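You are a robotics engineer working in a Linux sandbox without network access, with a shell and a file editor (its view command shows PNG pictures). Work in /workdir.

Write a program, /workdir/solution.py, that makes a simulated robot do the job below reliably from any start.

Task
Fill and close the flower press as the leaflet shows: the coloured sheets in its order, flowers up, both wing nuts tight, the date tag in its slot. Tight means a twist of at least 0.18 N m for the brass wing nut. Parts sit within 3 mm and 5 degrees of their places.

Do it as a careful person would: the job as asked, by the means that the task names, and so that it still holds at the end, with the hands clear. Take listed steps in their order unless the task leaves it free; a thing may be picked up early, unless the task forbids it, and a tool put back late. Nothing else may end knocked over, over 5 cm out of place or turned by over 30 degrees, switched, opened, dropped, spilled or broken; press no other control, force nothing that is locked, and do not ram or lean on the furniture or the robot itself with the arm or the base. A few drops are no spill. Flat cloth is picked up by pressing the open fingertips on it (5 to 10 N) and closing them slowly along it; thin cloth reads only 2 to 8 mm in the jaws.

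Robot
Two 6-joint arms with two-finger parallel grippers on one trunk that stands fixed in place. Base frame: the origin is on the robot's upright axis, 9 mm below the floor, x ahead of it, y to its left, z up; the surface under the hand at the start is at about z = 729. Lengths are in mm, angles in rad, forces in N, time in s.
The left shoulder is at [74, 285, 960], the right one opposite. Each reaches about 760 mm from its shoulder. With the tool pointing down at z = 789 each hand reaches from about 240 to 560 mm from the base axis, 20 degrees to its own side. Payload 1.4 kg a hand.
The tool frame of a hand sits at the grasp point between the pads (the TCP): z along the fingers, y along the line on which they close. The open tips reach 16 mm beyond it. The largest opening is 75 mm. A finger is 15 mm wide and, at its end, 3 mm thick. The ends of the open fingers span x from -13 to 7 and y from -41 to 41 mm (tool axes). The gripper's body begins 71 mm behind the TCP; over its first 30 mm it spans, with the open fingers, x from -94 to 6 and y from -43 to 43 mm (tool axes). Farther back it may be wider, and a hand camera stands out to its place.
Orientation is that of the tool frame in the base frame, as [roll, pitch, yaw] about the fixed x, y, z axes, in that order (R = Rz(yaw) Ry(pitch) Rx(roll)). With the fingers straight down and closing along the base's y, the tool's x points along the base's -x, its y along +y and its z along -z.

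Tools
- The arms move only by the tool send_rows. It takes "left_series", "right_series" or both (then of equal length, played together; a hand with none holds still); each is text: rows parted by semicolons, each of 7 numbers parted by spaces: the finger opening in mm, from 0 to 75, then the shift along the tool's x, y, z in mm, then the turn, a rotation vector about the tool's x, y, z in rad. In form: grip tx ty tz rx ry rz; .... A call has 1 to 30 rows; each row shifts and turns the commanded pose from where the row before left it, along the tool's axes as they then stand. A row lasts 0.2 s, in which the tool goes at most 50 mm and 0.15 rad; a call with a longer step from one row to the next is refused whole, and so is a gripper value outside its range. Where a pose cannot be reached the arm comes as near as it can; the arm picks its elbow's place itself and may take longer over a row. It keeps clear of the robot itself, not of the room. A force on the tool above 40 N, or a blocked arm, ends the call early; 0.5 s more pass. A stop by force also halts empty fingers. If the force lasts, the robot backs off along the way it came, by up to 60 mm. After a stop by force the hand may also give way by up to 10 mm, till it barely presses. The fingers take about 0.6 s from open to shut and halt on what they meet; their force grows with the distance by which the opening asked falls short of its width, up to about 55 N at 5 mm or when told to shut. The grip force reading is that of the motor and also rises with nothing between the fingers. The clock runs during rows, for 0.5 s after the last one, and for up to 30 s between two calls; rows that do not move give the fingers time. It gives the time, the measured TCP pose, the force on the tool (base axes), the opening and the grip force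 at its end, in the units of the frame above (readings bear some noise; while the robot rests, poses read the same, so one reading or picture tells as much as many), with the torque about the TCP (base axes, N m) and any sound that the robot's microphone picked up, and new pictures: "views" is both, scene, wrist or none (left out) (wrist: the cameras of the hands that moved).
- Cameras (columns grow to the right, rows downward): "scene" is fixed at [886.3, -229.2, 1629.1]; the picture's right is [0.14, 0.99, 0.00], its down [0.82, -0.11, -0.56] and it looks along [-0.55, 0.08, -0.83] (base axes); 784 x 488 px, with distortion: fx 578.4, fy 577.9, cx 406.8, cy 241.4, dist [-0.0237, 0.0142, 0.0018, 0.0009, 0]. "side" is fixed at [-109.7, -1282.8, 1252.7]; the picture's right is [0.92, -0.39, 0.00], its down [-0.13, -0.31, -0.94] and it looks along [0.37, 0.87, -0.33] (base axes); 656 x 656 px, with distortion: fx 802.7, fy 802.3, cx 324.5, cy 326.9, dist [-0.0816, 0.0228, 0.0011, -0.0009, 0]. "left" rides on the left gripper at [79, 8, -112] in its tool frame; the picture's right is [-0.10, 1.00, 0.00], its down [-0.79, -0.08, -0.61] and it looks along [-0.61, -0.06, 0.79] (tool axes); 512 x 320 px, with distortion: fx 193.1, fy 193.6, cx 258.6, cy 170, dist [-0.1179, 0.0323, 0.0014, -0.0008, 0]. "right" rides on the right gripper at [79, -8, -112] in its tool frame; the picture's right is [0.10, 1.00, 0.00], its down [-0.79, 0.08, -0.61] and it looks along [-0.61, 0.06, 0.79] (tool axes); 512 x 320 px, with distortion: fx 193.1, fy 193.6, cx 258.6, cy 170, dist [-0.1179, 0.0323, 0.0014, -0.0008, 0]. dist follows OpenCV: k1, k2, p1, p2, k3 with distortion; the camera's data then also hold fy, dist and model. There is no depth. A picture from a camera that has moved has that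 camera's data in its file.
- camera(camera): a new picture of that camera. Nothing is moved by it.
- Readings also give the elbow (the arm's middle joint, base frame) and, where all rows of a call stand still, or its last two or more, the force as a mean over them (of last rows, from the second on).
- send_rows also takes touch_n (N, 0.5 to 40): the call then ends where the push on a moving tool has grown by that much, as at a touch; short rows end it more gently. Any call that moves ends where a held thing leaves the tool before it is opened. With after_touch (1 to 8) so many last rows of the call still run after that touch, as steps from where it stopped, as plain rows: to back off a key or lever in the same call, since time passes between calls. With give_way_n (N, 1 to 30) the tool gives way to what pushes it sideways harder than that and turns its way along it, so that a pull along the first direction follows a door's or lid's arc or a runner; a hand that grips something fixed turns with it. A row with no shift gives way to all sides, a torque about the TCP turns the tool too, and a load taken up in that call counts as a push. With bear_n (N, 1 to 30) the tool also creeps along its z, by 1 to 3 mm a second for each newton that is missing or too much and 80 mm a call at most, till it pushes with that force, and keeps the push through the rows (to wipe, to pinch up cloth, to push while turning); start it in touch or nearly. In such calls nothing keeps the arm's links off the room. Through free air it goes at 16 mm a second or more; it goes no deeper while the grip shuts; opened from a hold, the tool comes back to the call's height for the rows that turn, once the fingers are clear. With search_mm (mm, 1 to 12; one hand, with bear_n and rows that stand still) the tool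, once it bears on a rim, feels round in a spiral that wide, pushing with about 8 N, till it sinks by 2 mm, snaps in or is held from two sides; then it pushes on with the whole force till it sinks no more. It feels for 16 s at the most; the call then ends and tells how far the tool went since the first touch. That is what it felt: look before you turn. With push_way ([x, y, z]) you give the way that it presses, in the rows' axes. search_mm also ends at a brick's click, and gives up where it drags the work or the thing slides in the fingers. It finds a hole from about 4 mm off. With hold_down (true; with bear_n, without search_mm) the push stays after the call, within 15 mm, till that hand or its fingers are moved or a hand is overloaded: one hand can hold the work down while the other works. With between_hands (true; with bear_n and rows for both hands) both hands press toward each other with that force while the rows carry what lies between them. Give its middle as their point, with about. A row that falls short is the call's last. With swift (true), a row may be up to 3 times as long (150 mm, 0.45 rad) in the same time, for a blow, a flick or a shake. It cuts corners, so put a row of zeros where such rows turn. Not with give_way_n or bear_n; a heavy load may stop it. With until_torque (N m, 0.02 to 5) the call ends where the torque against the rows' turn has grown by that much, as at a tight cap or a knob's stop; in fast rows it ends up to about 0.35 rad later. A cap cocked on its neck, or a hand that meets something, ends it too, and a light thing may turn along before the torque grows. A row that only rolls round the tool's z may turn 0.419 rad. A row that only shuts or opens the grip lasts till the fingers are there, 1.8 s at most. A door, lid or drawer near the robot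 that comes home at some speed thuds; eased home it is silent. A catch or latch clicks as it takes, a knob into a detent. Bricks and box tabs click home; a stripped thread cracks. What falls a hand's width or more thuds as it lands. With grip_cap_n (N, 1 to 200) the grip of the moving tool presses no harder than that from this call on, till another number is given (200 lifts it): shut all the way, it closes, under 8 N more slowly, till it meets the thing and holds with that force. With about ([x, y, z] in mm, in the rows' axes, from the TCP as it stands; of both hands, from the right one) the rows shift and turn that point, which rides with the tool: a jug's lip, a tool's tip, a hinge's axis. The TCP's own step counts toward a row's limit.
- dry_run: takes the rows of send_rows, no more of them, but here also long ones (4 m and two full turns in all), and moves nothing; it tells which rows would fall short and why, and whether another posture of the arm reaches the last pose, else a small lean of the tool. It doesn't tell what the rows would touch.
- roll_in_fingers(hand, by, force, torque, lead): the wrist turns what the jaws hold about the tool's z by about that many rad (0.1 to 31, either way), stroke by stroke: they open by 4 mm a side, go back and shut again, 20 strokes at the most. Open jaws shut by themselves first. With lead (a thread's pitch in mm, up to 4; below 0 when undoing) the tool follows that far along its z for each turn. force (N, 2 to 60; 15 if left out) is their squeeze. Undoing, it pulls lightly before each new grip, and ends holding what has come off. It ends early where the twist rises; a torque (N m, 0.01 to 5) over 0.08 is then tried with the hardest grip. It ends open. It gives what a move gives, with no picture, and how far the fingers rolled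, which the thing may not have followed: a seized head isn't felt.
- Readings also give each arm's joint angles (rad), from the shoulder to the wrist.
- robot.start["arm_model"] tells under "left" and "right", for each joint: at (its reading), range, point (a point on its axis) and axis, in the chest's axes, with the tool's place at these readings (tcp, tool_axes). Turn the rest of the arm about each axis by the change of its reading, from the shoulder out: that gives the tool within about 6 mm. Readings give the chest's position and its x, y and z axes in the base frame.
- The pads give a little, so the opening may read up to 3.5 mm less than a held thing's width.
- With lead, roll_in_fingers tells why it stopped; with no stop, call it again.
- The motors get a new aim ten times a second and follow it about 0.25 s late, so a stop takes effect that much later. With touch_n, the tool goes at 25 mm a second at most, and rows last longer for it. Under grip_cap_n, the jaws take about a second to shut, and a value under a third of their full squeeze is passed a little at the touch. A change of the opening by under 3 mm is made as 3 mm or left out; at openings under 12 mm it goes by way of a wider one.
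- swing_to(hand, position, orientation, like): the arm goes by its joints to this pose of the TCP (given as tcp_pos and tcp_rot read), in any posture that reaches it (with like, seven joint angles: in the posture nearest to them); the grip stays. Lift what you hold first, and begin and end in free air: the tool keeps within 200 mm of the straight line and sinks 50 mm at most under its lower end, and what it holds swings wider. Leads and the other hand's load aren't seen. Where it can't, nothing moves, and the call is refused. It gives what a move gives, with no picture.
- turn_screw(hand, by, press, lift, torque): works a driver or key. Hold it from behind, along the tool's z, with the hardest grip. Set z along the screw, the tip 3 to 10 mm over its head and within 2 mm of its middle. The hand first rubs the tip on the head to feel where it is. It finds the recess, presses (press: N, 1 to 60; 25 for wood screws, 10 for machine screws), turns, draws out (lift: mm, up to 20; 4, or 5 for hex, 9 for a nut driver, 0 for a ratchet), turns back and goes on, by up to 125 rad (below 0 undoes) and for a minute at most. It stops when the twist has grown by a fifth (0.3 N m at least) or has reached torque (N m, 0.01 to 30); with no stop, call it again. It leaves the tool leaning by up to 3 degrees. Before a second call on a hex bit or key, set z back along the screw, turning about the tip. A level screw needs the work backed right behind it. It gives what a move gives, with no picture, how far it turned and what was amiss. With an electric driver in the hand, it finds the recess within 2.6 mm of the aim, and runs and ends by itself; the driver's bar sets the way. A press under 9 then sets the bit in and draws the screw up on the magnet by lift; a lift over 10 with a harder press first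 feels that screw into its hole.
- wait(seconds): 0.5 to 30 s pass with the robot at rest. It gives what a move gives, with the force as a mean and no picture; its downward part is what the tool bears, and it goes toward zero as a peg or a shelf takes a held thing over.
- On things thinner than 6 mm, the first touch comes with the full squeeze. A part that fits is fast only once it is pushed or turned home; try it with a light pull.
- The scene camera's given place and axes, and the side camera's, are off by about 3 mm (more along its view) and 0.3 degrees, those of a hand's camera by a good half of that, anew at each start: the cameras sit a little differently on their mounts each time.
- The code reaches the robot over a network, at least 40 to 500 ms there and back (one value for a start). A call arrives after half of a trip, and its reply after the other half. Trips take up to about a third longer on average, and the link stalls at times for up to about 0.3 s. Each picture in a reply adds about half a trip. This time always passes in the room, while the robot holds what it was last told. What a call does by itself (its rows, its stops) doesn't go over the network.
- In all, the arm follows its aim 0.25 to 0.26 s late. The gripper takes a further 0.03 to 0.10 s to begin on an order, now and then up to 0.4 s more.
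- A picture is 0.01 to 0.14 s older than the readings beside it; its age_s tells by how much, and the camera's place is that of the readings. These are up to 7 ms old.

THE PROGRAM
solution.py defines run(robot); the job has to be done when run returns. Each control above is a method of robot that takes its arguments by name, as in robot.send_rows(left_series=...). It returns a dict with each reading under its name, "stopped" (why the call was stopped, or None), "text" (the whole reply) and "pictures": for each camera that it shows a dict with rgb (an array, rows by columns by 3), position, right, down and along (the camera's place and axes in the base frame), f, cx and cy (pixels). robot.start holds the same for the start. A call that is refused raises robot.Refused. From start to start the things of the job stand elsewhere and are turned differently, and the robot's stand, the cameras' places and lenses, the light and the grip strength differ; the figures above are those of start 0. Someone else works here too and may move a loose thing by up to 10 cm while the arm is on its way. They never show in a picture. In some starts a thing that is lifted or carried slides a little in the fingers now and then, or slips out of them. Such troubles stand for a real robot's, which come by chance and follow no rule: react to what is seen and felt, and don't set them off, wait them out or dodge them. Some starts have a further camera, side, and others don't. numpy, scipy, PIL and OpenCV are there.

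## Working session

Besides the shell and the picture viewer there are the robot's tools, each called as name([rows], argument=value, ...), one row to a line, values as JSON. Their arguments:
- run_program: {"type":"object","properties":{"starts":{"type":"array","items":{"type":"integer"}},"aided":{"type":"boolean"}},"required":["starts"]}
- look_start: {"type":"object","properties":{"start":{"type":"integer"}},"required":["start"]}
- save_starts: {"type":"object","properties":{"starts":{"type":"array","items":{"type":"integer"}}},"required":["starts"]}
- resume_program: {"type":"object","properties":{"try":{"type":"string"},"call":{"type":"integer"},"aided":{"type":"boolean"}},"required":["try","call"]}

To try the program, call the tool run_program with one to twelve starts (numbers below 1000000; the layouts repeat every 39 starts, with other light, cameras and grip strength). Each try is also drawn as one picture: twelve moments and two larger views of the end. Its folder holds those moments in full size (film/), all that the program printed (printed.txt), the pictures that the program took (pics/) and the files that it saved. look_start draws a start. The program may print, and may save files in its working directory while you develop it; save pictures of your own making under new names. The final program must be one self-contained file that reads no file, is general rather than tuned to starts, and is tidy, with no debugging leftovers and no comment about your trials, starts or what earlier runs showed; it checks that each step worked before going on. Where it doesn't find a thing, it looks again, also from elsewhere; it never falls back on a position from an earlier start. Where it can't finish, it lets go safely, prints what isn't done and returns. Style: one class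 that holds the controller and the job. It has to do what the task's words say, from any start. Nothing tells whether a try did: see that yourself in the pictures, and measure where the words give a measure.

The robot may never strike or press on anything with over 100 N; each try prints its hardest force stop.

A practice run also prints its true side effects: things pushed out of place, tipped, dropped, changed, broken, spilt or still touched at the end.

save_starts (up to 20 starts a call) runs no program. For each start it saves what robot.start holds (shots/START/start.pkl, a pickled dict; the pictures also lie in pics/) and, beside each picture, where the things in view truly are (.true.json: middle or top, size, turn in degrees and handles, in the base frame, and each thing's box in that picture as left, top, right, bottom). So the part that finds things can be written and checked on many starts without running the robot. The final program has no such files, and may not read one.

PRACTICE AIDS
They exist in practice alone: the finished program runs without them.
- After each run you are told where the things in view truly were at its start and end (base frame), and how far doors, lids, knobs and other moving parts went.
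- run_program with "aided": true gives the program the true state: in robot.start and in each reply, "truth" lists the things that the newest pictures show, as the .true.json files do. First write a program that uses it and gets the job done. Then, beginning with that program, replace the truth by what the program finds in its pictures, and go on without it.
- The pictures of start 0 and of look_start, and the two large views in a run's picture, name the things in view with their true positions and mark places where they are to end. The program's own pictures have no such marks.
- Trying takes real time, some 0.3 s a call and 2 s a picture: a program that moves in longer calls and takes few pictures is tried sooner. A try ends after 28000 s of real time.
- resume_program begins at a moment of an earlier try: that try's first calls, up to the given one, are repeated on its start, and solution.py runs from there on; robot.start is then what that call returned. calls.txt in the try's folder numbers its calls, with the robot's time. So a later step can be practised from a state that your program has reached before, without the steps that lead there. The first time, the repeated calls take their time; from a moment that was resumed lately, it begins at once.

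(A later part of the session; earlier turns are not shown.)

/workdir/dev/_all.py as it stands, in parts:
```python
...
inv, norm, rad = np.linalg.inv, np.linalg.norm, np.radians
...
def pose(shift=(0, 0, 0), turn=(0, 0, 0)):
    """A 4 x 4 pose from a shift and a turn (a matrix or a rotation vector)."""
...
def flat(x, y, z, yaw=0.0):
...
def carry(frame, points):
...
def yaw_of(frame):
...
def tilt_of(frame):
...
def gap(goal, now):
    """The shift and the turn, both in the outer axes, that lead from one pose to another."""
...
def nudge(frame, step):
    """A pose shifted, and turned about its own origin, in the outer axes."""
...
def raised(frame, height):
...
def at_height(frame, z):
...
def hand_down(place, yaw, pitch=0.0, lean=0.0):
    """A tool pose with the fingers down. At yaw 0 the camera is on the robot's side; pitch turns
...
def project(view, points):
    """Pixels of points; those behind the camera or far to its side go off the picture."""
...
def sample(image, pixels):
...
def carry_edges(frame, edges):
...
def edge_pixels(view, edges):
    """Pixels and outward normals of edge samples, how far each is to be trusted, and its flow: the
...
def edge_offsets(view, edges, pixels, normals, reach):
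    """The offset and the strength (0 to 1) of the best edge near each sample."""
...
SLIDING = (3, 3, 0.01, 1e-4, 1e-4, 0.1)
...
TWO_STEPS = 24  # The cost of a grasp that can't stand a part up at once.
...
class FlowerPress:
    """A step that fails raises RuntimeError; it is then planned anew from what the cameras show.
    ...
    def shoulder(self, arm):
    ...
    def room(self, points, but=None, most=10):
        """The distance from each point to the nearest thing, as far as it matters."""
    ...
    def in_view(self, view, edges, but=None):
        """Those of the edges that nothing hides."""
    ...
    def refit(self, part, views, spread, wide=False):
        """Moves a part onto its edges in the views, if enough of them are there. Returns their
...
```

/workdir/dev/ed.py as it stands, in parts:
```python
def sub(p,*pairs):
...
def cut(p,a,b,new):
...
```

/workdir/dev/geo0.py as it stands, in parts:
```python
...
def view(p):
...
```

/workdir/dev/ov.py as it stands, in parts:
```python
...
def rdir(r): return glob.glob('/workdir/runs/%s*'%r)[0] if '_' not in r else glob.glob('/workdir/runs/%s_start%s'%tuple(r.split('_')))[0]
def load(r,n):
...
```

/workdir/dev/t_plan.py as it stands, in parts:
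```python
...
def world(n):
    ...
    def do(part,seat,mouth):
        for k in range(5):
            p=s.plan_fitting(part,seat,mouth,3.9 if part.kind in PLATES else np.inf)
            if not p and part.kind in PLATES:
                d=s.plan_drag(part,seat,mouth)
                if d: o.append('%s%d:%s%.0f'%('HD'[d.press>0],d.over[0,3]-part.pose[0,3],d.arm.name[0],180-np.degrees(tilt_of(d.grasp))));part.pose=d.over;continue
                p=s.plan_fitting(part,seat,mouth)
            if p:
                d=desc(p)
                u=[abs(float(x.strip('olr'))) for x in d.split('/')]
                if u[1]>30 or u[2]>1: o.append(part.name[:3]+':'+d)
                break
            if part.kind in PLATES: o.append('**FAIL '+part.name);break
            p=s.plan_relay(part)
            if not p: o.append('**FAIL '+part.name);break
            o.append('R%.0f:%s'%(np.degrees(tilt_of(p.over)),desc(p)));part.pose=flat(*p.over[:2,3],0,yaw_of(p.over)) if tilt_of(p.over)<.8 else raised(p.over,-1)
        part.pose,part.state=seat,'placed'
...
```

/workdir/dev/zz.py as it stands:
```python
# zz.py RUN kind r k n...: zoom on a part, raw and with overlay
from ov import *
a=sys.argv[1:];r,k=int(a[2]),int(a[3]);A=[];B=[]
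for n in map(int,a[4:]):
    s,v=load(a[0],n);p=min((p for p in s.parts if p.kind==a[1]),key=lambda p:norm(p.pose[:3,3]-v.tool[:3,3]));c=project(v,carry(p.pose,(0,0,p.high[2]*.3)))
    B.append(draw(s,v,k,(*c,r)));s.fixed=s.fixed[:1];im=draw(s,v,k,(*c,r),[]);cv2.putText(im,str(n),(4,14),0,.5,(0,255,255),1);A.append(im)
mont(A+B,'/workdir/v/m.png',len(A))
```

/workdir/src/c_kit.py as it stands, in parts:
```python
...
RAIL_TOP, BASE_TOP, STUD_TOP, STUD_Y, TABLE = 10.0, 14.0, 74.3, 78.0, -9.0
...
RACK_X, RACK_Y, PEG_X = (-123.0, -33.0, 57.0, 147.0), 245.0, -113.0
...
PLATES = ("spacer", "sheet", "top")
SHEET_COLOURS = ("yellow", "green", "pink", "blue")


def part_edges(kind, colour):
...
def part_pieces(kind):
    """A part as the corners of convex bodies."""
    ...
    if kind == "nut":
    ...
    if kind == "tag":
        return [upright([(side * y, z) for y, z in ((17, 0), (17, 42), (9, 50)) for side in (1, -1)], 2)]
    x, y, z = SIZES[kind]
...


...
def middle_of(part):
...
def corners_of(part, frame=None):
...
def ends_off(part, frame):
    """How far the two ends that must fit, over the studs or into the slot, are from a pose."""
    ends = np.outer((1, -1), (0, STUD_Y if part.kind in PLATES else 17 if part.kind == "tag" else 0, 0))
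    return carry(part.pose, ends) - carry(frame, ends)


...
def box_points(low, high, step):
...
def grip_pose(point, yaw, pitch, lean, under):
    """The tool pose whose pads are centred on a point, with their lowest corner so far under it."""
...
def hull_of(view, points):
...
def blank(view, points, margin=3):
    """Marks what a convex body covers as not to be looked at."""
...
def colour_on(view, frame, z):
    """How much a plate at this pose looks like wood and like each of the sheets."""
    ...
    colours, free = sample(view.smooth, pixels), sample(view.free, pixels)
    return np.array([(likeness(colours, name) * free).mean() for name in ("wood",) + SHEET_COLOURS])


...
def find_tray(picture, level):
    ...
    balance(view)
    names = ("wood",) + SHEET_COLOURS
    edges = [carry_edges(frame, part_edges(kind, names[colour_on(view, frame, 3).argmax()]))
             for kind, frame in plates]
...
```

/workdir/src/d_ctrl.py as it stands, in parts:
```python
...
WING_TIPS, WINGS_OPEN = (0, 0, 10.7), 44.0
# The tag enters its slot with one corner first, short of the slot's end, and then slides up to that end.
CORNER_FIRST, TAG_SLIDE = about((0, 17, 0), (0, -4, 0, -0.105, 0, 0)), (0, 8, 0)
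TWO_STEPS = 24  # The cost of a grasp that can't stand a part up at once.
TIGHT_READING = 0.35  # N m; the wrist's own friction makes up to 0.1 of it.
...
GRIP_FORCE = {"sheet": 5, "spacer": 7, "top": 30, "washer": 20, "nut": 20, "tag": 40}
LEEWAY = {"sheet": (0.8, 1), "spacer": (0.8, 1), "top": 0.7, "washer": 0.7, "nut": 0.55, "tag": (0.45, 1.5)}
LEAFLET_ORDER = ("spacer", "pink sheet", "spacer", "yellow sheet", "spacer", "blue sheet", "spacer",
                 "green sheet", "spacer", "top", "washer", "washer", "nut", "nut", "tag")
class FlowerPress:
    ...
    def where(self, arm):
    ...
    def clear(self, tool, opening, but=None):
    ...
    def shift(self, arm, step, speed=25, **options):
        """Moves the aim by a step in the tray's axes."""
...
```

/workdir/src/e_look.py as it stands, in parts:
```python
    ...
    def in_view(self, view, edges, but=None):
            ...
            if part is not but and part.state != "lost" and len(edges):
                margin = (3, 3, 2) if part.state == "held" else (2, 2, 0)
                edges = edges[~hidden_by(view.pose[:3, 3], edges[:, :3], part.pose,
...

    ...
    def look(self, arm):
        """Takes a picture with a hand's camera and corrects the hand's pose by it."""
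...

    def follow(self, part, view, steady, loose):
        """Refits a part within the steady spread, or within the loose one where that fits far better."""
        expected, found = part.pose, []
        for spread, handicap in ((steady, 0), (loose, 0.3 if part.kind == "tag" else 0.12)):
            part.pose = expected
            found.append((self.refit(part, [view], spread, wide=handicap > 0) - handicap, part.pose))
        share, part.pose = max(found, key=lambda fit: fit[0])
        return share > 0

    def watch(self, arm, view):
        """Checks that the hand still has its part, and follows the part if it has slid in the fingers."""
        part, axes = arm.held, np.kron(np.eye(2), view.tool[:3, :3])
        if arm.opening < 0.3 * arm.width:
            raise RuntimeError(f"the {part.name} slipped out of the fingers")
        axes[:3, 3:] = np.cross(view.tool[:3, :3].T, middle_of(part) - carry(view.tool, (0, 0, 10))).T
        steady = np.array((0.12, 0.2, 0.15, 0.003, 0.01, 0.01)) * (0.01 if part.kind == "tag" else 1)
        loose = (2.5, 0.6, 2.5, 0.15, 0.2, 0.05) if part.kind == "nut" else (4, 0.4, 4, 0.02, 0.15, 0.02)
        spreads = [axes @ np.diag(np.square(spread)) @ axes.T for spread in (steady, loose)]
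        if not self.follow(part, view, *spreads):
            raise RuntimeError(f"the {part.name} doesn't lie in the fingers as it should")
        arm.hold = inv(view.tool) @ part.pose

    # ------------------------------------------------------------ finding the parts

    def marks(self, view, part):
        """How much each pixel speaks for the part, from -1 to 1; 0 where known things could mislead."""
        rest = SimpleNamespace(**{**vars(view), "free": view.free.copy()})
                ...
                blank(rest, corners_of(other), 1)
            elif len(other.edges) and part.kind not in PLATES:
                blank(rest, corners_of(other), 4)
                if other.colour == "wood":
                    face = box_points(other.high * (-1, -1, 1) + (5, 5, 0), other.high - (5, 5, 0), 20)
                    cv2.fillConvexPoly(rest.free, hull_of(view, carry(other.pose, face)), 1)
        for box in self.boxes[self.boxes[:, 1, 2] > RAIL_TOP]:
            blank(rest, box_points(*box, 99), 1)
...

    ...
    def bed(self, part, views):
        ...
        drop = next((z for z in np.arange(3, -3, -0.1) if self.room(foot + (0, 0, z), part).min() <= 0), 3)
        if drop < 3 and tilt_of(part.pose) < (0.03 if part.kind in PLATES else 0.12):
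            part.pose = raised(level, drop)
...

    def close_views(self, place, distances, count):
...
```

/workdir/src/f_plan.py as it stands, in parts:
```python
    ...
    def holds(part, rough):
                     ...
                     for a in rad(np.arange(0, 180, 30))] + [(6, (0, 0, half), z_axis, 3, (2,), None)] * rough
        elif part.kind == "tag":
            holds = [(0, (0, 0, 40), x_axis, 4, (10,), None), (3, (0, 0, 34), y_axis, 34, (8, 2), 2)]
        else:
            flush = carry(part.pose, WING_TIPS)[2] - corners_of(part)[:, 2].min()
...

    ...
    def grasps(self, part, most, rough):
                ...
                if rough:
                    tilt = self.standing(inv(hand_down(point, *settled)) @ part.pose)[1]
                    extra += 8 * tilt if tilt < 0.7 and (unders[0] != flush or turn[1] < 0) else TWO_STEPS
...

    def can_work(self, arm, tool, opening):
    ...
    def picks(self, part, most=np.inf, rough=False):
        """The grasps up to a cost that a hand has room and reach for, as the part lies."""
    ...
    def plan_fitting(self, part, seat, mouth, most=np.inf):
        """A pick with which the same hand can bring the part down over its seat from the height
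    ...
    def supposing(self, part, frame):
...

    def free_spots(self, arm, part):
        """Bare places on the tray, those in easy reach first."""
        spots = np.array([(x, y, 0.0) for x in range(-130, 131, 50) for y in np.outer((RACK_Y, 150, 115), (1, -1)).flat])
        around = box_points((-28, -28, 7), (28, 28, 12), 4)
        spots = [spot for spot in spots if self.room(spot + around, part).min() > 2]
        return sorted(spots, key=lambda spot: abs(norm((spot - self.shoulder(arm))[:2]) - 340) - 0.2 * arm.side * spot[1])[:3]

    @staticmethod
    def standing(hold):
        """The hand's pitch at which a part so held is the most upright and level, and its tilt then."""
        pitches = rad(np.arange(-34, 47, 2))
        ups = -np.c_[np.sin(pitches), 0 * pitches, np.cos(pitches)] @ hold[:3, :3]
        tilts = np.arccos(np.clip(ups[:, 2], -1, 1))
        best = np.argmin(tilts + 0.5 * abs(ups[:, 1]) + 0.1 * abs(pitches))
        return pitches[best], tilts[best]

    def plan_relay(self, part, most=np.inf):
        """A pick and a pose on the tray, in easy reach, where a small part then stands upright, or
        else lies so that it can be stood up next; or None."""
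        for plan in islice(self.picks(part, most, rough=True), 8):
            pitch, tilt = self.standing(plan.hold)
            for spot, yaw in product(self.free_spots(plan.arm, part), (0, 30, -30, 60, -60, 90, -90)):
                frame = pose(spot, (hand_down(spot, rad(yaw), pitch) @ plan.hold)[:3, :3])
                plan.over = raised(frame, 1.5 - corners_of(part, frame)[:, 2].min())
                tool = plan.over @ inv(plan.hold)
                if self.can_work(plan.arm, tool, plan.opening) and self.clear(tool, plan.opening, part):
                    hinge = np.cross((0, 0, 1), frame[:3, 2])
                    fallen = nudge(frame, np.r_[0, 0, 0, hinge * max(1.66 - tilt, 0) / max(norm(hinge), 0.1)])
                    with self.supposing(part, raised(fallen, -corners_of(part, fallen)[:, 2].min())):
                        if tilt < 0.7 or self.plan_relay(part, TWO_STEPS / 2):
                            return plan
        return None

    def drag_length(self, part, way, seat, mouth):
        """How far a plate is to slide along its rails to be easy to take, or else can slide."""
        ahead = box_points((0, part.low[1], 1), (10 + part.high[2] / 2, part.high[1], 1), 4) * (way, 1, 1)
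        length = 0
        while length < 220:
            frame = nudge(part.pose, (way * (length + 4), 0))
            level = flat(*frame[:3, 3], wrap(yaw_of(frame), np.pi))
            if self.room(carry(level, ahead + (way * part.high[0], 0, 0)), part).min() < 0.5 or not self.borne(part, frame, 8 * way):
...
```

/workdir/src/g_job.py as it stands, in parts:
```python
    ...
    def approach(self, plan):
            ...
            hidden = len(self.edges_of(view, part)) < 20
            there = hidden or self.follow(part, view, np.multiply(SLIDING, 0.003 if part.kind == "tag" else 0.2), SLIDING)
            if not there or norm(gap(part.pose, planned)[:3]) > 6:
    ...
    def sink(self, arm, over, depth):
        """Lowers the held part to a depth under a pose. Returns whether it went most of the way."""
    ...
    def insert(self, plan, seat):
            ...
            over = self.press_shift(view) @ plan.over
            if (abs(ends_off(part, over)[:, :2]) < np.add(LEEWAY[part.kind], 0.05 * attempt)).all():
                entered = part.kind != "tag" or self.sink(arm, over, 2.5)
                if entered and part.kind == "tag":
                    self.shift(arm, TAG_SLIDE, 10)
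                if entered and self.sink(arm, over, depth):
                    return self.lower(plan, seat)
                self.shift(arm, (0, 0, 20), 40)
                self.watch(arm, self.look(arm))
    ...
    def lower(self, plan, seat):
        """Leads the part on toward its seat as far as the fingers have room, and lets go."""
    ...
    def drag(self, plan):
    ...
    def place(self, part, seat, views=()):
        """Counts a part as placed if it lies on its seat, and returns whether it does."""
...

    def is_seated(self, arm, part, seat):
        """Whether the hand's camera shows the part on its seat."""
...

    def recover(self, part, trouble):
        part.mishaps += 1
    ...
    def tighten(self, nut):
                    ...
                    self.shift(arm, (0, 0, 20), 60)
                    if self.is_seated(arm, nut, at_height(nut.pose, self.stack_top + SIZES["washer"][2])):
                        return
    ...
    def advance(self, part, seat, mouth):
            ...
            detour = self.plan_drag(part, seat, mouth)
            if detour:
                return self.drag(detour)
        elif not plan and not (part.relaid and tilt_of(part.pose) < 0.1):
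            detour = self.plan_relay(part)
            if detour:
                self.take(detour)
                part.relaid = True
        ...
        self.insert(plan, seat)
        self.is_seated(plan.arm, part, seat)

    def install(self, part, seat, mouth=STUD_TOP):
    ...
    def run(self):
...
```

```bash
cd /workdir/dev && cat > x2.py <<'EOF'
from ov import *
for r,a,b in (('027_50',14,80),('029_81',70,200),('029_90',55,200)):
    R=[]
    for f in sorted(glob.glob(rdir(r)+'/v*.pkl')):
        n=int(f[-8:-4])
        if not a<=n<=b: continue
        s,v=load(r,n);tag=[p for p in s.parts if p.kind=='tag'][0];top=[p for p in s.parts if p.kind=='top'][0]
        if tag.state!='held' or tag.pose[2,3]<s.stack_top+8 or abs(tag.pose[0,3])>9: continue
        ax=np.kron(np.eye(2),v.tool[:3,:3]);p0=tag.pose
        sh=s.refit(tag,[v],ax@np.diag(np.square((2,1,1e-3,1e-4,1e-4,1e-4)))@ax.T);d=v.tool[:3,:3].T@gap(tag.pose,p0)[:3];dx=gap(tag.pose,p0)[0]
        s.refit(top,[v],np.multiply(SLIDING,.1));t0=top.pose;E=top.edges
        o=[]
        for sel in ((abs(E[:,0])<4)&(abs(E[:,1])<20),E[:,0]>29,E[:,0]<-29,(abs(E[:,0])<4)&(abs(abs(E[:,1])-78)<5)):
            e=s.in_view(v,carry_edges(t0,E[sel]),top)
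            if not len(e): o.append(np.nan);continue
            px,nn,tr,fl=edge_pixels(v,e);off,st=edge_offsets(v,e,px,nn,2.5);w=tr*st
            o.append((w*off*fl[:,0]).sum()/((w*fl[:,0]**2).sum()+1e-9))
        R.append((sh,d[0],dx,tag.fit.swell,*o))
    R=np.array(R);print(r,v.arm,round(np.degrees(yaw_of(v.tool@pose(turn=(0,np.pi,0))))),len(R),'share, toolx, trayx, swell | slot, +x, -x, holes',np.nanmean(R,0),np.nanstd(R,0))
EOF
python3 x2.py; for r in 029_81 029_90; do grep -n "approach\|grip" ../runs/${r/_/_start}/dbg.txt | tail -2 | cut -c1-100; done; python3 zz.py 029_81 tag 40 5 88 130 172
```

```text
027_50 left -89 11 share, toolx, trayx, swell | slot, +x, -x, holes [ 0.98 -0.29  0.08  0.01  2.96  0.23 -0.22   nan] [ 0.05  1.6   0.27  0.06 22.64  0.03  0.06   nan]
029_81 left -90 38 share, toolx, trayx, swell | slot, +x, -x, holes [ 0.97  0.65 -0.12 -0.05  0.13  0.25 -0.27  0.23] [0.04 1.14 0.27 0.08 0.11 0.03 0.03 0.12]
029_90 left -90 31 share, toolx, trayx, swell | slot, +x, -x, holes [ 0.99 -1.77  0.22  0.02  0.15  0.22 -0.23  0.02] [0.03 0.32 0.2  0.08 0.06 0.03 0.03 0.28]
194:72 t191 approach left tag [-113.0 2.6 46.0 -90.0 0.0 0.0] 18 
202:80 t213   grip 0 3.1 52.8 tz0.01
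99:48 t123 approach left tag [-113.0 2.6 46.0 -90.0 0.0 0.0] 18 
107:54 t135   grip 0 3.0 53.3 tz0.06/workdir/dev/x2.py:19: RuntimeWarning: Mean of empty slice
  R=np.array(R);print(r,v.arm,round(np.degrees(yaw_of(v.tool@pose(turn=(0,np.pi,0))))),len(R),'share, toolx, trayx, swell | slot, +x, -x, holes',np.nanmean(R,0),np.nanstd(R,0))
numpy/lib/_nanfunctions_impl.py:2015: RuntimeWarning: Degrees of freedom <= 0 for slice.
  var = nanvar(a, axis=axis, dtype=dtype, out=out, ddof=ddof,
Traceback (most recent call last):
  File "/workdir/dev/zz.py", line 5, in <module>
    s,v=load(a[0],n);p=min((p for p in s.parts if p.kind==a[1]),key=lambda p:norm(p.pose[:3,3]-v.tool[:3,3]));c=project(v,carry(p.pose,(0,0,p.high[2]*.3)))
        ~~~~^^^^^^^^
  File "/workdir/dev/ov.py", line 5, in load
    d=rdir(r);v,parts,top=pickle.load(open(d+'/v%04d.pkl'%n,'rb'));v=SimpleNamespace(**v)
                                      ~~~~^^^^^^^^^^^^^^^^^^^^^^^
FileNotFoundError: [Errno 2] No such file or directory: '/workdir/runs/029_start81/v0088.pkl'
```

View /workdir/v/m.png

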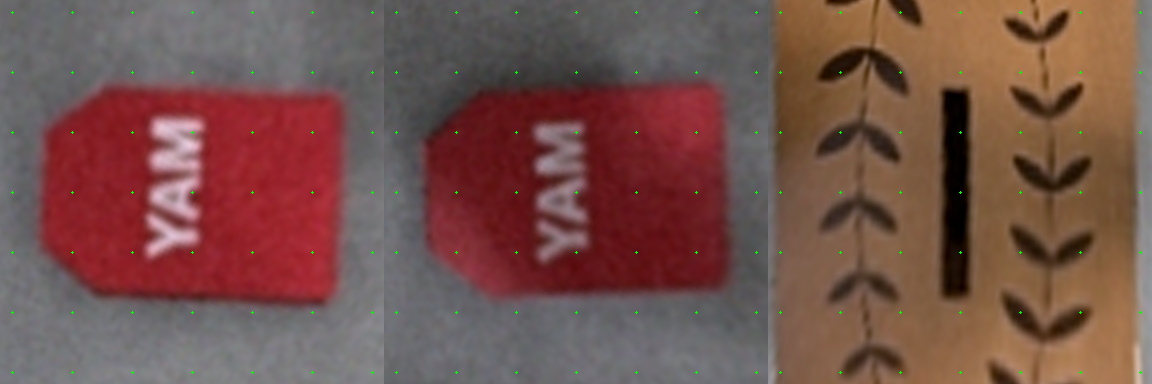

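```bash
cd /workdir/dev && cat > t_tag.py <<'EOF'
from ov import *
for r in sys.argv[1:]:
    o=[]
    for f in sorted(glob.glob(rdir(r)+'/v*.pkl')):
        n=int(f[-8:-4]);_,parts,_=pickle.load(open(f,'rb'))
        if not any(p[0]=='tag' and p[3]=='held' for p in parts): continue
        s,v=load(r,n);tag=[p for p in s.parts if p.kind=='tag'][0]
        if v.opening>5 or len(o)>36: continue
        C=corners_of(tag);C=C[:12].reshape(-1,2,3).mean(1);px=project(v,C);a,b=px[px[:,1].argmin()],px[px[:,1].argmax()];u=(b-a)/norm(b-a)
        t=np.arange(-6,norm(b-a)+6,.1);red=sample(v.smooth,(a+t[:,None]*u)[None])[0]@(1,-1.7,0);k=np.flatnonzero(red>.4*np.percentile(red,70))
        o.append('%d:%.1f/%.1f'%(n,t[k[0]],t[k[-1]]-norm(b-a)))
    print(r,' '.join(o[:6]+o[6::3]))
EOF
python3 t_tag.py 027_50 029_81 029_90 024_50
```

```text
027_50 10:5.4/-21.3 12:4.0/-19.3 14:2.3/-20.8 16:2.5/-20.7 18:3.2/-20.4 20:2.5/-21.0 22:3.8/-20.1 28:3.3/-20.9 34:3.6/-20.4 40:-0.8/-20.6 46:-0.9/-20.5 52:-0.2/-20.7 58:0.1/-21.0 64:-0.6/-20.8 70:-0.4/-20.6 76:0.3/-20.8
029_81 81:7.6/-19.1 83:2.8/-22.6 85:-0.8/-25.8 87:-2.8/-26.2 89:-1.6/-24.9 91:-2.2/-26.2 93:-2.1/-26.1 99:-2.1/-25.8 105:-0.3/-25.7 111:-0.4/-25.9 117:-2.3/-25.4 123:-2.4/-25.8 129:-1.8/-25.8 135:-0.7/-25.8 141:-2.3/-26.0 147:-0.5/-25.8 153:-2.3/-26.1
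029_90 55:7.4/-19.5 57:2.5/-21.0 59:2.8/-21.5 61:1.7/-23.3 63:1.9/-21.0 65:1.7/-22.6 67:2.5/-22.6 73:1.5/-22.6 79:1.4/-22.2 85:1.5/-22.8 91:1.6/-23.1 97:1.4/-21.7 103:2.7/-22.8 109:1.2/-22.9 115:3.0/-22.2 121:1.6/-23.8 127:2.0/-23.0Traceback (most recent call last):
  File "/workdir/dev/t_tag.py", line 11, in <module>
    o.append('%d:%.1f/%.1f'%(n,t[k[0]],t[k[-1]]-norm(b-a)))
                                 ~^^^
IndexError: index 0 is out of bounds for axis 0 with size 0
```

```bash
cd /workdir/dev && cat > /tmp/e.py <<'EOF'
from ed import *
sub('src/f_plan.py',('''        if part.kind == "tag":
            turns = [CORNER_FIRST @ turn for turn in turns]
        elif part.kind in''','''        if part.kind in'''))
cut('src/d_ctrl.py','# The tag enters its slot','TWO_STEPS =','')
sub('src/d_ctrl.py',('''LEEWAY = {"sheet": (0.8, 1), "spacer": (0.8, 1), "top": 0.7, "washer": 0.7, "nut": 0.55, "tag": (0.45, 1.5)}''',
'''LEEWAY = {"sheet": 0.85, "spacer": 0.85, "top": 0.7, "washer": 0.7, "nut": 0.55, "tag": 0.7}'''))
sub('src/c_kit.py',('''        return [upright([(side * y, z) for y, z in ((17, 0), (17, 42), (9, 50)) for side in (1, -1)], 2)]''',
'''        return [upright([(side * y, z) for y, z in ((15.5, 0), (17, 4), (17, 42), (9, 50)) for side in (1, -1)], 2)]'''))
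sub('src/g_job.py',("0.003 if part.kind","0.03 if part.kind"),
('''            if (abs(ends_off(part, over)[:, :2]) < np.add(LEEWAY[part.kind], 0.05 * attempt)).all():
                entered = part.kind != "tag" or self.sink(arm, over, 2.5)
                if entered and part.kind == "tag":
                    self.shift(arm, TAG_SLIDE, 10)
                if entered and self.sink(arm, over, depth):
                    return self.lower(plan, seat)
''','''            if abs(ends_off(part, over)[:, :2]).max() < LEEWAY[part.kind] + 0.05 * attempt:
                if self.sink(arm, over, depth):
                    return self.lower(plan, seat)
                if part.kind == "tag" and arm.force[2] > 7:
                    # Seen edge on, the tag doesn't show how far it has slid down; the touch does.
                    arm.hold = inv(self.where(arm)) @ at_height(part.pose, min(part.pose[2, 3], over[2, 3]))
'''))
cut('src/e_look.py','    def follow(','    # ------------------------------------------------------------ finding the parts','''    def follow(self, part, view, steady, loose):
        """Refits a part within the steady spread, or within the loose one where that fits far better."""
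        expected, found = part.pose, []
        for spread, handicap in ((steady, 0), (loose, 0.3 if part.kind == "tag" else 0.12)):
            part.pose = expected
            found.append((self.refit(part, [view], spread, wide=handicap > 0) - handicap, part.pose))
        share, part.pose = max(found, key=lambda fit: fit[0])
        return share > 0

    def watch(self, arm, view):
        """Checks that the hand still has its part, and follows the part if it has slid in the fingers."""
        part, axes = arm.held, np.kron(np.eye(2), view.tool[:3, :3])
        if arm.opening < 0.3 * arm.width:
            raise RuntimeError(f"the {part.name} slipped out of the fingers")
        axes[:3, 3:] = np.cross(view.tool[:3, :3].T, middle_of(part) - carry(view.tool, (0, 0, 10))).T
        spread = lambda *sizes: axes @ np.diag(np.square(sizes)) @ axes.T
        if part.kind == "tag":
            there = self.refit(part, [view], spread(2.5, 0.05, 0.01, 0.001, 0.01, 0.002), wide=True)
        else:
            loose = (2.5, 0.6, 2.5, 0.15, 0.2, 0.05) if part.kind == "nut" else (4, 0.4, 4, 0.02, 0.15, 0.02)
            there = self.follow(part, view, spread(0.12, 0.2, 0.15, 0.003, 0.01, 0.01), spread(*loose))
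        if not there:
            raise RuntimeError(f"the {part.name} doesn't lie in the fingers as it should")
        arm.hold = inv(view.tool) @ part.pose

''')
EOF
PYTHONPATH=. python3 /tmp/e.py; cat > x2.py <<'EOF'
from t_plan import *
def closed(n):
    s=world(n);z=BASE_TOP
    for name in LEAFLET_ORDER[:10]:
        p=min((p for p in s.parts if p.name==name and p.state=='loose'),key=lambda p:p.pose[0,3]);p.pose,p.state=flat(0,0,z),'placed';z+=p.high[2]
    for kind,dz in(('washer',0),('nut',3)):
        for p,y in zip([p for p in s.parts if p.kind==kind],(78,-78)): p.pose,p.state=flat(0,y,z+dz),'placed'
    s.stack_top=z;return s
if __name__=='__main__':
  for n in range(39):
    s=closed(n);o=[]
    for pitch in (-66,-56,-46,57,66,78):
        t=grip_pose((0,0,s.stack_top+34),0,rad(pitch),0,2)
        o+=['%s%d'%(a.name[0],pitch) for a in s.arms if s.can_work(a,t,48) and s.clear(raised(t,-11),48,s.parts[11])][:1]
    print(n,*o,end=' | ')
EOF
python3 x2.py
```

```text
0 l57 l66 | 1 l57 l66 | 2 l57 l66 | 3 l57 l66 | 4 l57 l66 | 5 l57 l66 | 6 l57 l66 | 7 l57 l66 | 8 l57 l66 | 9 l57 l66 | 10 l57 l66 | 11 l57 l66 | 12 l57 l66 | 13 l57 l66 | 14 l57 l66 | 15 l57 l66 | 16 l57 l66 | 17 l57 l66 | 18 l57 l66 | 19 l57 l66 | 20 l57 l66 | 21 l57 l66 | 22 l57 l66 | 23 l57 l66 | 24 l57 l66 | 25 l57 l66 | 26 l57 l66 | 27 l57 l66 | 28 l57 l66 | 29 l57 l66 | 30 l66 | 31 l57 l66 | 32 l57 l66 | 33 l57 l66 | 34 l57 l66 | 35 l57 l66 | 36 l57 l66 | 37 l57 l66 | 38 l57 l66 | 
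```

```bash
cd /workdir/dev && cat > /tmp/e.py <<'EOF'
from ed import *
sub('src/e_look.py',
('''margin = (3, 3, 2) if part.state == "held" else (2, 2, 0)''','''margin = (3, 3, 2) if part.state == "held" else (5, 2, 0) if part.state == "placed" else (2, 2, 0)'''),
('''            elif len(other.edges) and part.kind not in PLATES:
                blank(rest, corners_of(other), 4)
                if other.colour == "wood":
                    face = box_points(other.high * (-1, -1, 1) + (5, 5, 0), other.high - (5, 5, 0), 20)
                    cv2.fillConvexPoly(rest.free, hull_of(view, carry(other.pose, face)), 1)
''','''            elif len(other.edges):
                if part.kind not in PLATES:
                    blank(rest, corners_of(other), 4)
                if part.kind in PLATES or other.colour == "wood":
                    face = box_points(other.high * (-1, -1, 1) + (4, 4, 0), other.high - (4, 4, 0), 20)
                    cv2.fillConvexPoly(rest.free, hull_of(view, carry(other.pose, face)), 1)
'''))
cut('src/g_job.py','    def is_seated(','    def recover(','''    def is_seated(self, view, part, seat):
        """Whether this view shows the part on its seat."""
        before = part.pose, part.state
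        part.pose, part.state = flat(*seat[:3, 3], yaw_of(part.pose)), "held"
        plate = part.kind in PLATES
        spread = (1, 1, 2, 0.03, 0.03, 0.03) if plate else (0.6, 0.6, 2, 0.02, 0.02, 0.1)
        if not plate or PLATE_COLOURS[colour_on(view, part.pose, part.high[2]).argmax()] == part.colour:
            if self.refit(part, [view], spread) and self.place(part, seat, [view]):
                return True
        part.pose, part.state = before
        return False

''')
sub('src/c_kit.py',('''SHEET_COLOURS = ("yellow", "green", "pink", "blue")
''','''SHEET_COLOURS = ("yellow", "green", "pink", "blue")
PLATE_COLOURS = ("wood",) + SHEET_COLOURS
'''),('''for name in ("wood",) + SHEET_COLOURS''','for name in PLATE_COLOURS'),('''    names = ("wood",) + SHEET_COLOURS
''',''),('names[colour_on','PLATE_COLOURS[colour_on'))
sub('src/g_job.py',('self.is_seated(arm, nut,','self.is_seated(self.look(arm), nut,'),
('''        self.is_seated(plan.arm, part, seat)
''','''        views = chain([self.look(plan.arm)], self.close_views(carry(seat, part.high * (0, 0, 1)), (60, 100), 2))
        any(self.is_seated(view, part, seat) for view in views)
'''),
('''            if detour:
                return self.drag(detour)
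        elif not plan and not (part.relaid and tilt_of(part.pose) < 0.1):
            detour = self.plan_relay(part)
''','''            if detour:
                return self.drag(detour)
            plan = self.plan_fitting(part, seat, mouth)
        if not plan and not (part.relaid and tilt_of(part.pose) < 0.1):
            detour = self.plan_relay(part, seat, mouth)
'''))
cut('src/f_plan.py','    def free_spots(','    def drag_length(','''    def free_spots(self, arm, part):
        """Bare places on the tray, or on the rails for a plate; those in easy reach first."""
        if part.kind in PLATES:
            spots, around = product(range(-123, 148, 30), (RACK_Y, -RACK_Y), (RAIL_TOP,)), ((-40, -95, 3), (40, 95, 3))
        else:
            spots = product(range(-130, 131, 50), np.outer((RACK_Y, 150, 115), (1, -1)).flat, (0,))
            around = (-28, -28, 7), (28, 28, 12)
        spots = [spot for spot in np.array(list(spots), float) if self.room(spot + box_points(*around, 4), part).min() > 2]
        return sorted(spots, key=lambda spot: abs(norm((spot - self.shoulder(arm))[:2]) - 340) - 0.2 * arm.side * spot[1])[:3]

    @staticmethod
    def resting(part, hold):
        """The hand's pitch at which a part so held is the most upright and level (the tag: the
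        flattest), and by how much it is off then."""
        pitches = rad(np.arange(-34, 47, 2))
        ups = -np.c_[np.sin(pitches), 0 * pitches, np.cos(pitches)] @ hold[:3, :3]
        tilts = np.arccos(np.clip(abs(ups[:, 0]) if part.kind == "tag" else ups[:, 2], -1, 1))
        best = np.argmin(tilts + 0.5 * abs(ups[:, 1]) + 0.1 * abs(pitches))
        return pitches[best], tilts[best]

    def plan_relay(self, part, seat, mouth, most=np.inf):
        """A pick and a pose in easy reach from which the part can then be fitted, or else be stood
        up next; or None."""
        for plan in islice(self.picks(part, most, rough=True), 8):
            pitch, tilt = self.resting(part, plan.hold)
            turns = [hand_down((0, 0, 0), rad(yaw), pitch) @ plan.hold for yaw in (0, 30, -30, 60, -60, 90, -90)]
            if part.kind in PLATES:
                turns = [nudge(turns[0], (0, 0, 0, 0, 0, yaw - yaw_of(turns[0]))) for yaw in (0, np.pi)]
            for spot, turn in product(self.free_spots(plan.arm, part), turns):
                frame = pose(spot, turn[:3, :3]) @ pose(-(part.low + part.high) / 2)
                plan.over = raised(frame, spot[2] + 1.5 - corners_of(part, frame)[:, 2].min())
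                tool = plan.over @ inv(plan.hold)
                if self.can_work(plan.arm, tool, plan.opening) and self.clear(tool, plan.opening, part):
                    if tilt > 0.7 and part.kind in ("nut", "washer"):
                        hinge = np.cross((0, 0, 1), frame[:3, 2])
                        frame = nudge(frame, np.r_[0, 0, 0, hinge * max(1.66 - tilt, 0) / max(norm(hinge), 0.1)])
                    with self.supposing(part, raised(frame, spot[2] - corners_of(part, frame)[:, 2].min())):
                        if self.plan_fitting(part, seat, mouth) if part.kind == "tag" and tilt < 0.2 else (
                                tilt < 0.7 or part.kind != "nut" or self.plan_relay(part, seat, mouth, TWO_STEPS / 2)):
                            return plan
        return None

''')
sub('src/f_plan.py',('self.standing(inv(','self.resting(part, inv('))
sub('dev/t_plan.py',('s.plan_relay(part)','s.plan_relay(part,seat,mouth)'))
EOF
PYTHONPATH=. python3 /tmp/e.py; cat > tagtest.py <<'EOF'

def experiment(robot):
    s = FlowerPress(robot); s.todo = ['top', 'tag']; s.run()
EOF
./build.sh dev/hook.py dev/tagtest.py
```

```text
1790 solution.py
```

run_program(starts=[89,93,95,102])

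```text
start 89: the program ran to its end; ended at 175 s after 77 calls; force stops 0; side effects: none; picture: runs/030_start89/film.png
truly, at the start (base frame, mm): corrugated spacer middle [227.0, 188.0, 732.0], turned -89.0 degrees; daisy blotter sheet middle [417.0, -299.0, 731.0], turned -89.0 degrees; corrugated spacer middle [317.0, 189.0, 732.0], turned -89.0 degrees; violet blotter sheet middle [237.0, -302.0, 731.0], turned -89.0 degrees; corrugated spacer middle [407.0, 191.0, 732.0], turned -89.0 degrees; poppy blotter sheet middle [507.0, -297.0, 731.0], turned -89.0 degrees; corrugated spacer middle [497.0, 193.0, 732.0], turned -89.0 degrees; fern blotter sheet middle [327.0, -300.0, 731.0], turned -89.0 degrees; corrugated spacer middle [440.0, -53.0, 732.0], turned -89.0 degrees; flower press top middle [522.0, -51.0, 736.0], turned -89.0 degrees; brass washer middle [241.0, -2.0, 730.0], turned -89.0 degrees; brass washer middle [243.0, -112.0, 730.0], turned -89.0 degrees; date tag middle [242.0, -57.0, 745.0], turned -89.0 degrees; brass wing nut middle [296.0, -175.0, 727.0], turned -90.0 degrees; brass wing nut middle [282.0, 62.0, 727.0], turned 20.0 degrees; flower press base middle [355.0, -55.0, 757.0], turned -89.0 degrees
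truly, at the end (base frame, mm): corrugated spacer middle [227.0, 188.0, 732.0], turned -89.0 degrees; daisy blotter sheet middle [417.0, -299.0, 731.0], turned -89.0 degrees; corrugated spacer middle [317.0, 189.0, 732.0], turned -89.0 degrees; violet blotter sheet middle [237.0, -302.0, 731.0], turned -89.0 degrees; corrugated spacer middle [407.0, 191.0, 732.0], turned -89.0 degrees; poppy blotter sheet middle [507.0, -297.0, 731.0], turned -89.0 degrees; corrugated spacer middle [497.0, 193.0, 732.0], turned -89.0 degrees; fern blotter sheet middle [327.0, -300.0, 731.0], turned -89.0 degrees; corrugated spacer middle [440.0, -53.0, 732.0], turned -89.0 degrees; flower press top middle [354.0, -56.0, 740.0], turned -89.0 degrees; brass washer middle [241.0, -2.0, 730.0], turned -89.0 degrees; brass washer middle [243.0, -112.0, 730.0], turned -89.0 degrees; date tag middle [354.0, -56.0, 762.0], turned -89.0 degrees; brass wing nut middle [296.0, -175.0, 727.0], turned -90.0 degrees; brass wing nut middle [282.0, 62.0, 727.0], turned 20.0 degrees; badge press lever middle [266.0, 488.0, 1058.0], turned to -0.0 degrees (shut 0.0, open 70.0)
truly, parts that move: badge press lever turns from 0 (shut) to 70 (open) degrees: -0 at the start, -0 to -0 on the way, -0 at the end
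calls 77 real 183 s, of it robot 174 s

start 93: the program ran to its end; ended at 176 s after 87 calls; force stops 0; side effects: none; picture: runs/030_start93/film.png
truly, at the start (base frame, mm): corrugated spacer middle [262.0, 166.0, 738.0], turned -86.0 degrees; daisy blotter sheet middle [478.0, -309.0, 737.0], turned -86.0 degrees; corrugated spacer middle [352.0, 173.0, 738.0], turned -86.0 degrees; violet blotter sheet middle [298.0, -323.0, 737.0], turned -86.0 degrees; corrugated spacer middle [441.0, 179.0, 738.0], turned -86.0 degrees; poppy blotter sheet middle [567.0, -303.0, 737.0], turned -86.0 degrees; corrugated spacer middle [531.0, 186.0, 738.0], turned -86.0 degrees; fern blotter sheet middle [388.0, -316.0, 737.0], turned -86.0 degrees; corrugated spacer middle [487.0, -63.0, 738.0], turned -86.0 degrees; flower press top middle [569.0, -57.0, 742.0], turned -86.0 degrees; brass washer middle [286.0, -23.0, 736.0], turned -86.0 degrees; brass washer middle [294.0, -132.0, 736.0], turned -86.0 degrees; date tag middle [290.0, -78.0, 751.0], turned -86.0 degrees; brass wing nut middle [341.0, -150.0, 733.0], turned -130.0 degrees; brass wing nut middle [465.0, -184.0, 733.0], turned -90.0 degrees; flower press base middle [403.0, -69.0, 763.0], turned -86.0 degrees
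truly, at the end (base frame, mm): corrugated spacer middle [262.0, 166.0, 738.0], turned -86.0 degrees; daisy blotter sheet middle [478.0, -309.0, 737.0], turned -86.0 degrees; corrugated spacer middle [352.0, 173.0, 738.0], turned -86.0 degrees; violet blotter sheet middle [298.0, -323.0, 737.0], turned -86.0 degrees; corrugated spacer middle [441.0, 179.0, 738.0], turned -86.0 degrees; poppy blotter sheet middle [567.0, -303.0, 737.0], turned -86.0 degrees; corrugated spacer middle [531.0, 186.0, 738.0], turned -86.0 degrees; fern blotter sheet middle [388.0, -316.0, 737.0], turned -86.0 degrees; corrugated spacer middle [487.0, -63.0, 738.0], turned -86.0 degrees; flower press top middle [402.0, -69.0, 746.0], turned -86.0 degrees; brass washer middle [286.0, -23.0, 736.0], turned -86.0 degrees; brass washer middle [294.0, -132.0, 736.0], turned -86.0 degrees; date tag middle [402.0, -68.0, 768.0], turned -86.0 degrees; brass wing nut middle [341.0, -150.0, 733.0], turned -130.0 degrees; brass wing nut middle [465.0, -184.0, 733.0], turned -90.0 degrees; badge press lever middle [285.0, 469.0, 1064.0], turned to -0.0 degrees (shut 0.0, open 70.0)
truly, parts that move: badge press lever turns from 0 (shut) to 70 (open) degrees: -0 at the start, -0 to -0 on the way, -0 at the end
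calls 87 real 206 s, of it robot 198 s

start 95: the program ran to its end; ended at 161 s after 78 calls; force stops 0; side effects: none; picture: runs/030_start95/film.png
truly, at the start (base frame, mm): corrugated spacer middle [229.0, 265.0, 737.0], turned -85.0 degrees; daisy blotter sheet middle [454.0, -206.0, 736.0], turned -85.0 degrees; corrugated spacer middle [318.0, 274.0, 737.0], turned -85.0 degrees; violet blotter sheet middle [275.0, -223.0, 736.0], turned -85.0 degrees; corrugated spacer middle [408.0, 282.0, 737.0], turned -85.0 degrees; poppy blotter sheet middle [544.0, -197.0, 736.0], turned -85.0 degrees; corrugated spacer middle [497.0, 291.0, 737.0], turned -85.0 degrees; fern blotter sheet middle [364.0, -214.0, 736.0], turned -85.0 degrees; corrugated spacer middle [459.0, 41.0, 737.0], turned -85.0 degrees; flower press top middle [540.0, 49.0, 741.0], turned -85.0 degrees; brass washer middle [256.0, 77.0, 736.0], turned -85.0 degrees; brass washer middle [267.0, -33.0, 736.0], turned -85.0 degrees; date tag middle [262.0, 22.0, 750.0], turned -85.0 degrees; brass wing nut middle [199.0, 74.0, 733.0], turned 46.0 degrees; brass wing nut middle [232.0, 122.0, 733.0], turned 107.0 degrees; flower press base middle [374.0, 33.0, 762.0], turned -85.0 degrees
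truly, at the end (base frame, mm): corrugated spacer middle [229.0, 265.0, 737.0], turned -85.0 degrees; daisy blotter sheet middle [454.0, -206.0, 736.0], turned -85.0 degrees; corrugated spacer middle [318.0, 274.0, 737.0], turned -85.0 degrees; violet blotter sheet middle [275.0, -223.0, 736.0], turned -85.0 degrees; corrugated spacer middle [408.0, 282.0, 737.0], turned -85.0 degrees; poppy blotter sheet middle [544.0, -197.0, 736.0], turned -85.0 degrees; corrugated spacer middle [497.0, 291.0, 737.0], turned -85.0 degrees; fern blotter sheet middle [364.0, -214.0, 736.0], turned -85.0 degrees; corrugated spacer middle [459.0, 41.0, 737.0], turned -85.0 degrees; flower press top middle [375.0, 32.0, 745.0], turned -84.0 degrees; brass washer middle [256.0, 77.0, 736.0], turned -85.0 degrees; brass washer middle [267.0, -33.0, 736.0], turned -85.0 degrees; date tag middle [375.0, 32.0, 767.0], turned -84.0 degrees; brass wing nut middle [199.0, 74.0, 733.0], turned 46.0 degrees; brass wing nut middle [232.0, 122.0, 733.0], turned 107.0 degrees; badge press lever middle [245.0, 568.0, 1064.0], turned to -0.0 degrees (shut 0.0, open 70.0)
truly, parts that move: badge press lever turns from 0 (shut) to 70 (open) degrees: -0 at the start, -0 to -0 on the way, -0 at the end
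calls 78 real 175 s, of it robot 166 s

start 102: the program ran to its end; ended at 236 s after 97 calls; force stops 0; side effects: none; picture: runs/030_start102/film.png
truly, at the start (base frame, mm): corrugated spacer middle [249.0, 289.0, 735.0], turned -85.0 degrees; daisy blotter sheet middle [473.0, -182.0, 734.0], turned -85.0 degrees; corrugated spacer middle [339.0, 298.0, 735.0], turned -85.0 degrees; violet blotter sheet middle [294.0, -199.0, 734.0], turned -85.0 degrees; corrugated spacer middle [428.0, 306.0, 735.0], turned -85.0 degrees; poppy blotter sheet middle [563.0, -174.0, 734.0], turned -85.0 degrees; corrugated spacer middle [518.0, 314.0, 735.0], turned -85.0 degrees; fern blotter sheet middle [383.0, -190.0, 734.0], turned -85.0 degrees; corrugated spacer middle [479.0, 64.0, 735.0], turned -85.0 degrees; flower press top middle [560.0, 72.0, 739.0], turned -85.0 degrees; brass washer middle [276.0, 101.0, 733.0], turned -85.0 degrees; brass washer middle [286.0, -8.0, 733.0], turned -85.0 degrees; date tag middle [281.0, 46.0, 748.0], turned -85.0 degrees; brass wing nut middle [228.0, -26.0, 730.0], turned 20.0 degrees; brass wing nut middle [295.0, 165.0, 730.0], turned -134.0 degrees; flower press base middle [394.0, 57.0, 760.0], turned -85.0 degrees
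truly, at the end (base frame, mm): corrugated spacer middle [249.0, 289.0, 735.0], turned -85.0 degrees; daisy blotter sheet middle [473.0, -182.0, 734.0], turned -85.0 degrees; corrugated spacer middle [339.0, 298.0, 735.0], turned -85.0 degrees; violet blotter sheet middle [294.0, -199.0, 734.0], turned -85.0 degrees; corrugated spacer middle [428.0, 306.0, 735.0], turned -85.0 degrees; poppy blotter sheet middle [563.0, -174.0, 734.0], turned -85.0 degrees; corrugated spacer middle [518.0, 314.0, 735.0], turned -85.0 degrees; fern blotter sheet middle [383.0, -190.0, 734.0], turned -85.0 degrees; corrugated spacer middle [479.0, 64.0, 735.0], turned -85.0 degrees; flower press top middle [394.0, 57.0, 743.0], turned -84.0 degrees; brass washer middle [276.0, 101.0, 733.0], turned -85.0 degrees; brass washer middle [286.0, -8.0, 733.0], turned -85.0 degrees; date tag middle [394.0, 57.0, 765.0], turned -84.0 degrees; brass wing nut middle [228.0, -26.0, 730.0], turned 20.0 degrees; brass wing nut middle [295.0, 165.0, 730.0], turned -134.0 degrees; badge press ram middle [281.0, 594.0, 847.0], slid to -0.0 (shut 0.0, open 52.0)
truly, parts that move: badge press lever turns from 0 (shut) to 70 (open) degrees: -0 at the start, -0 to -0 on the way, -0 at the end; badge press ram slides from 0 (shut) to 52 (open) mm: -0 at the start, -0 to -0 on the way, -0 at the end
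calls 97 real 303 s, of it robot 293 s
```

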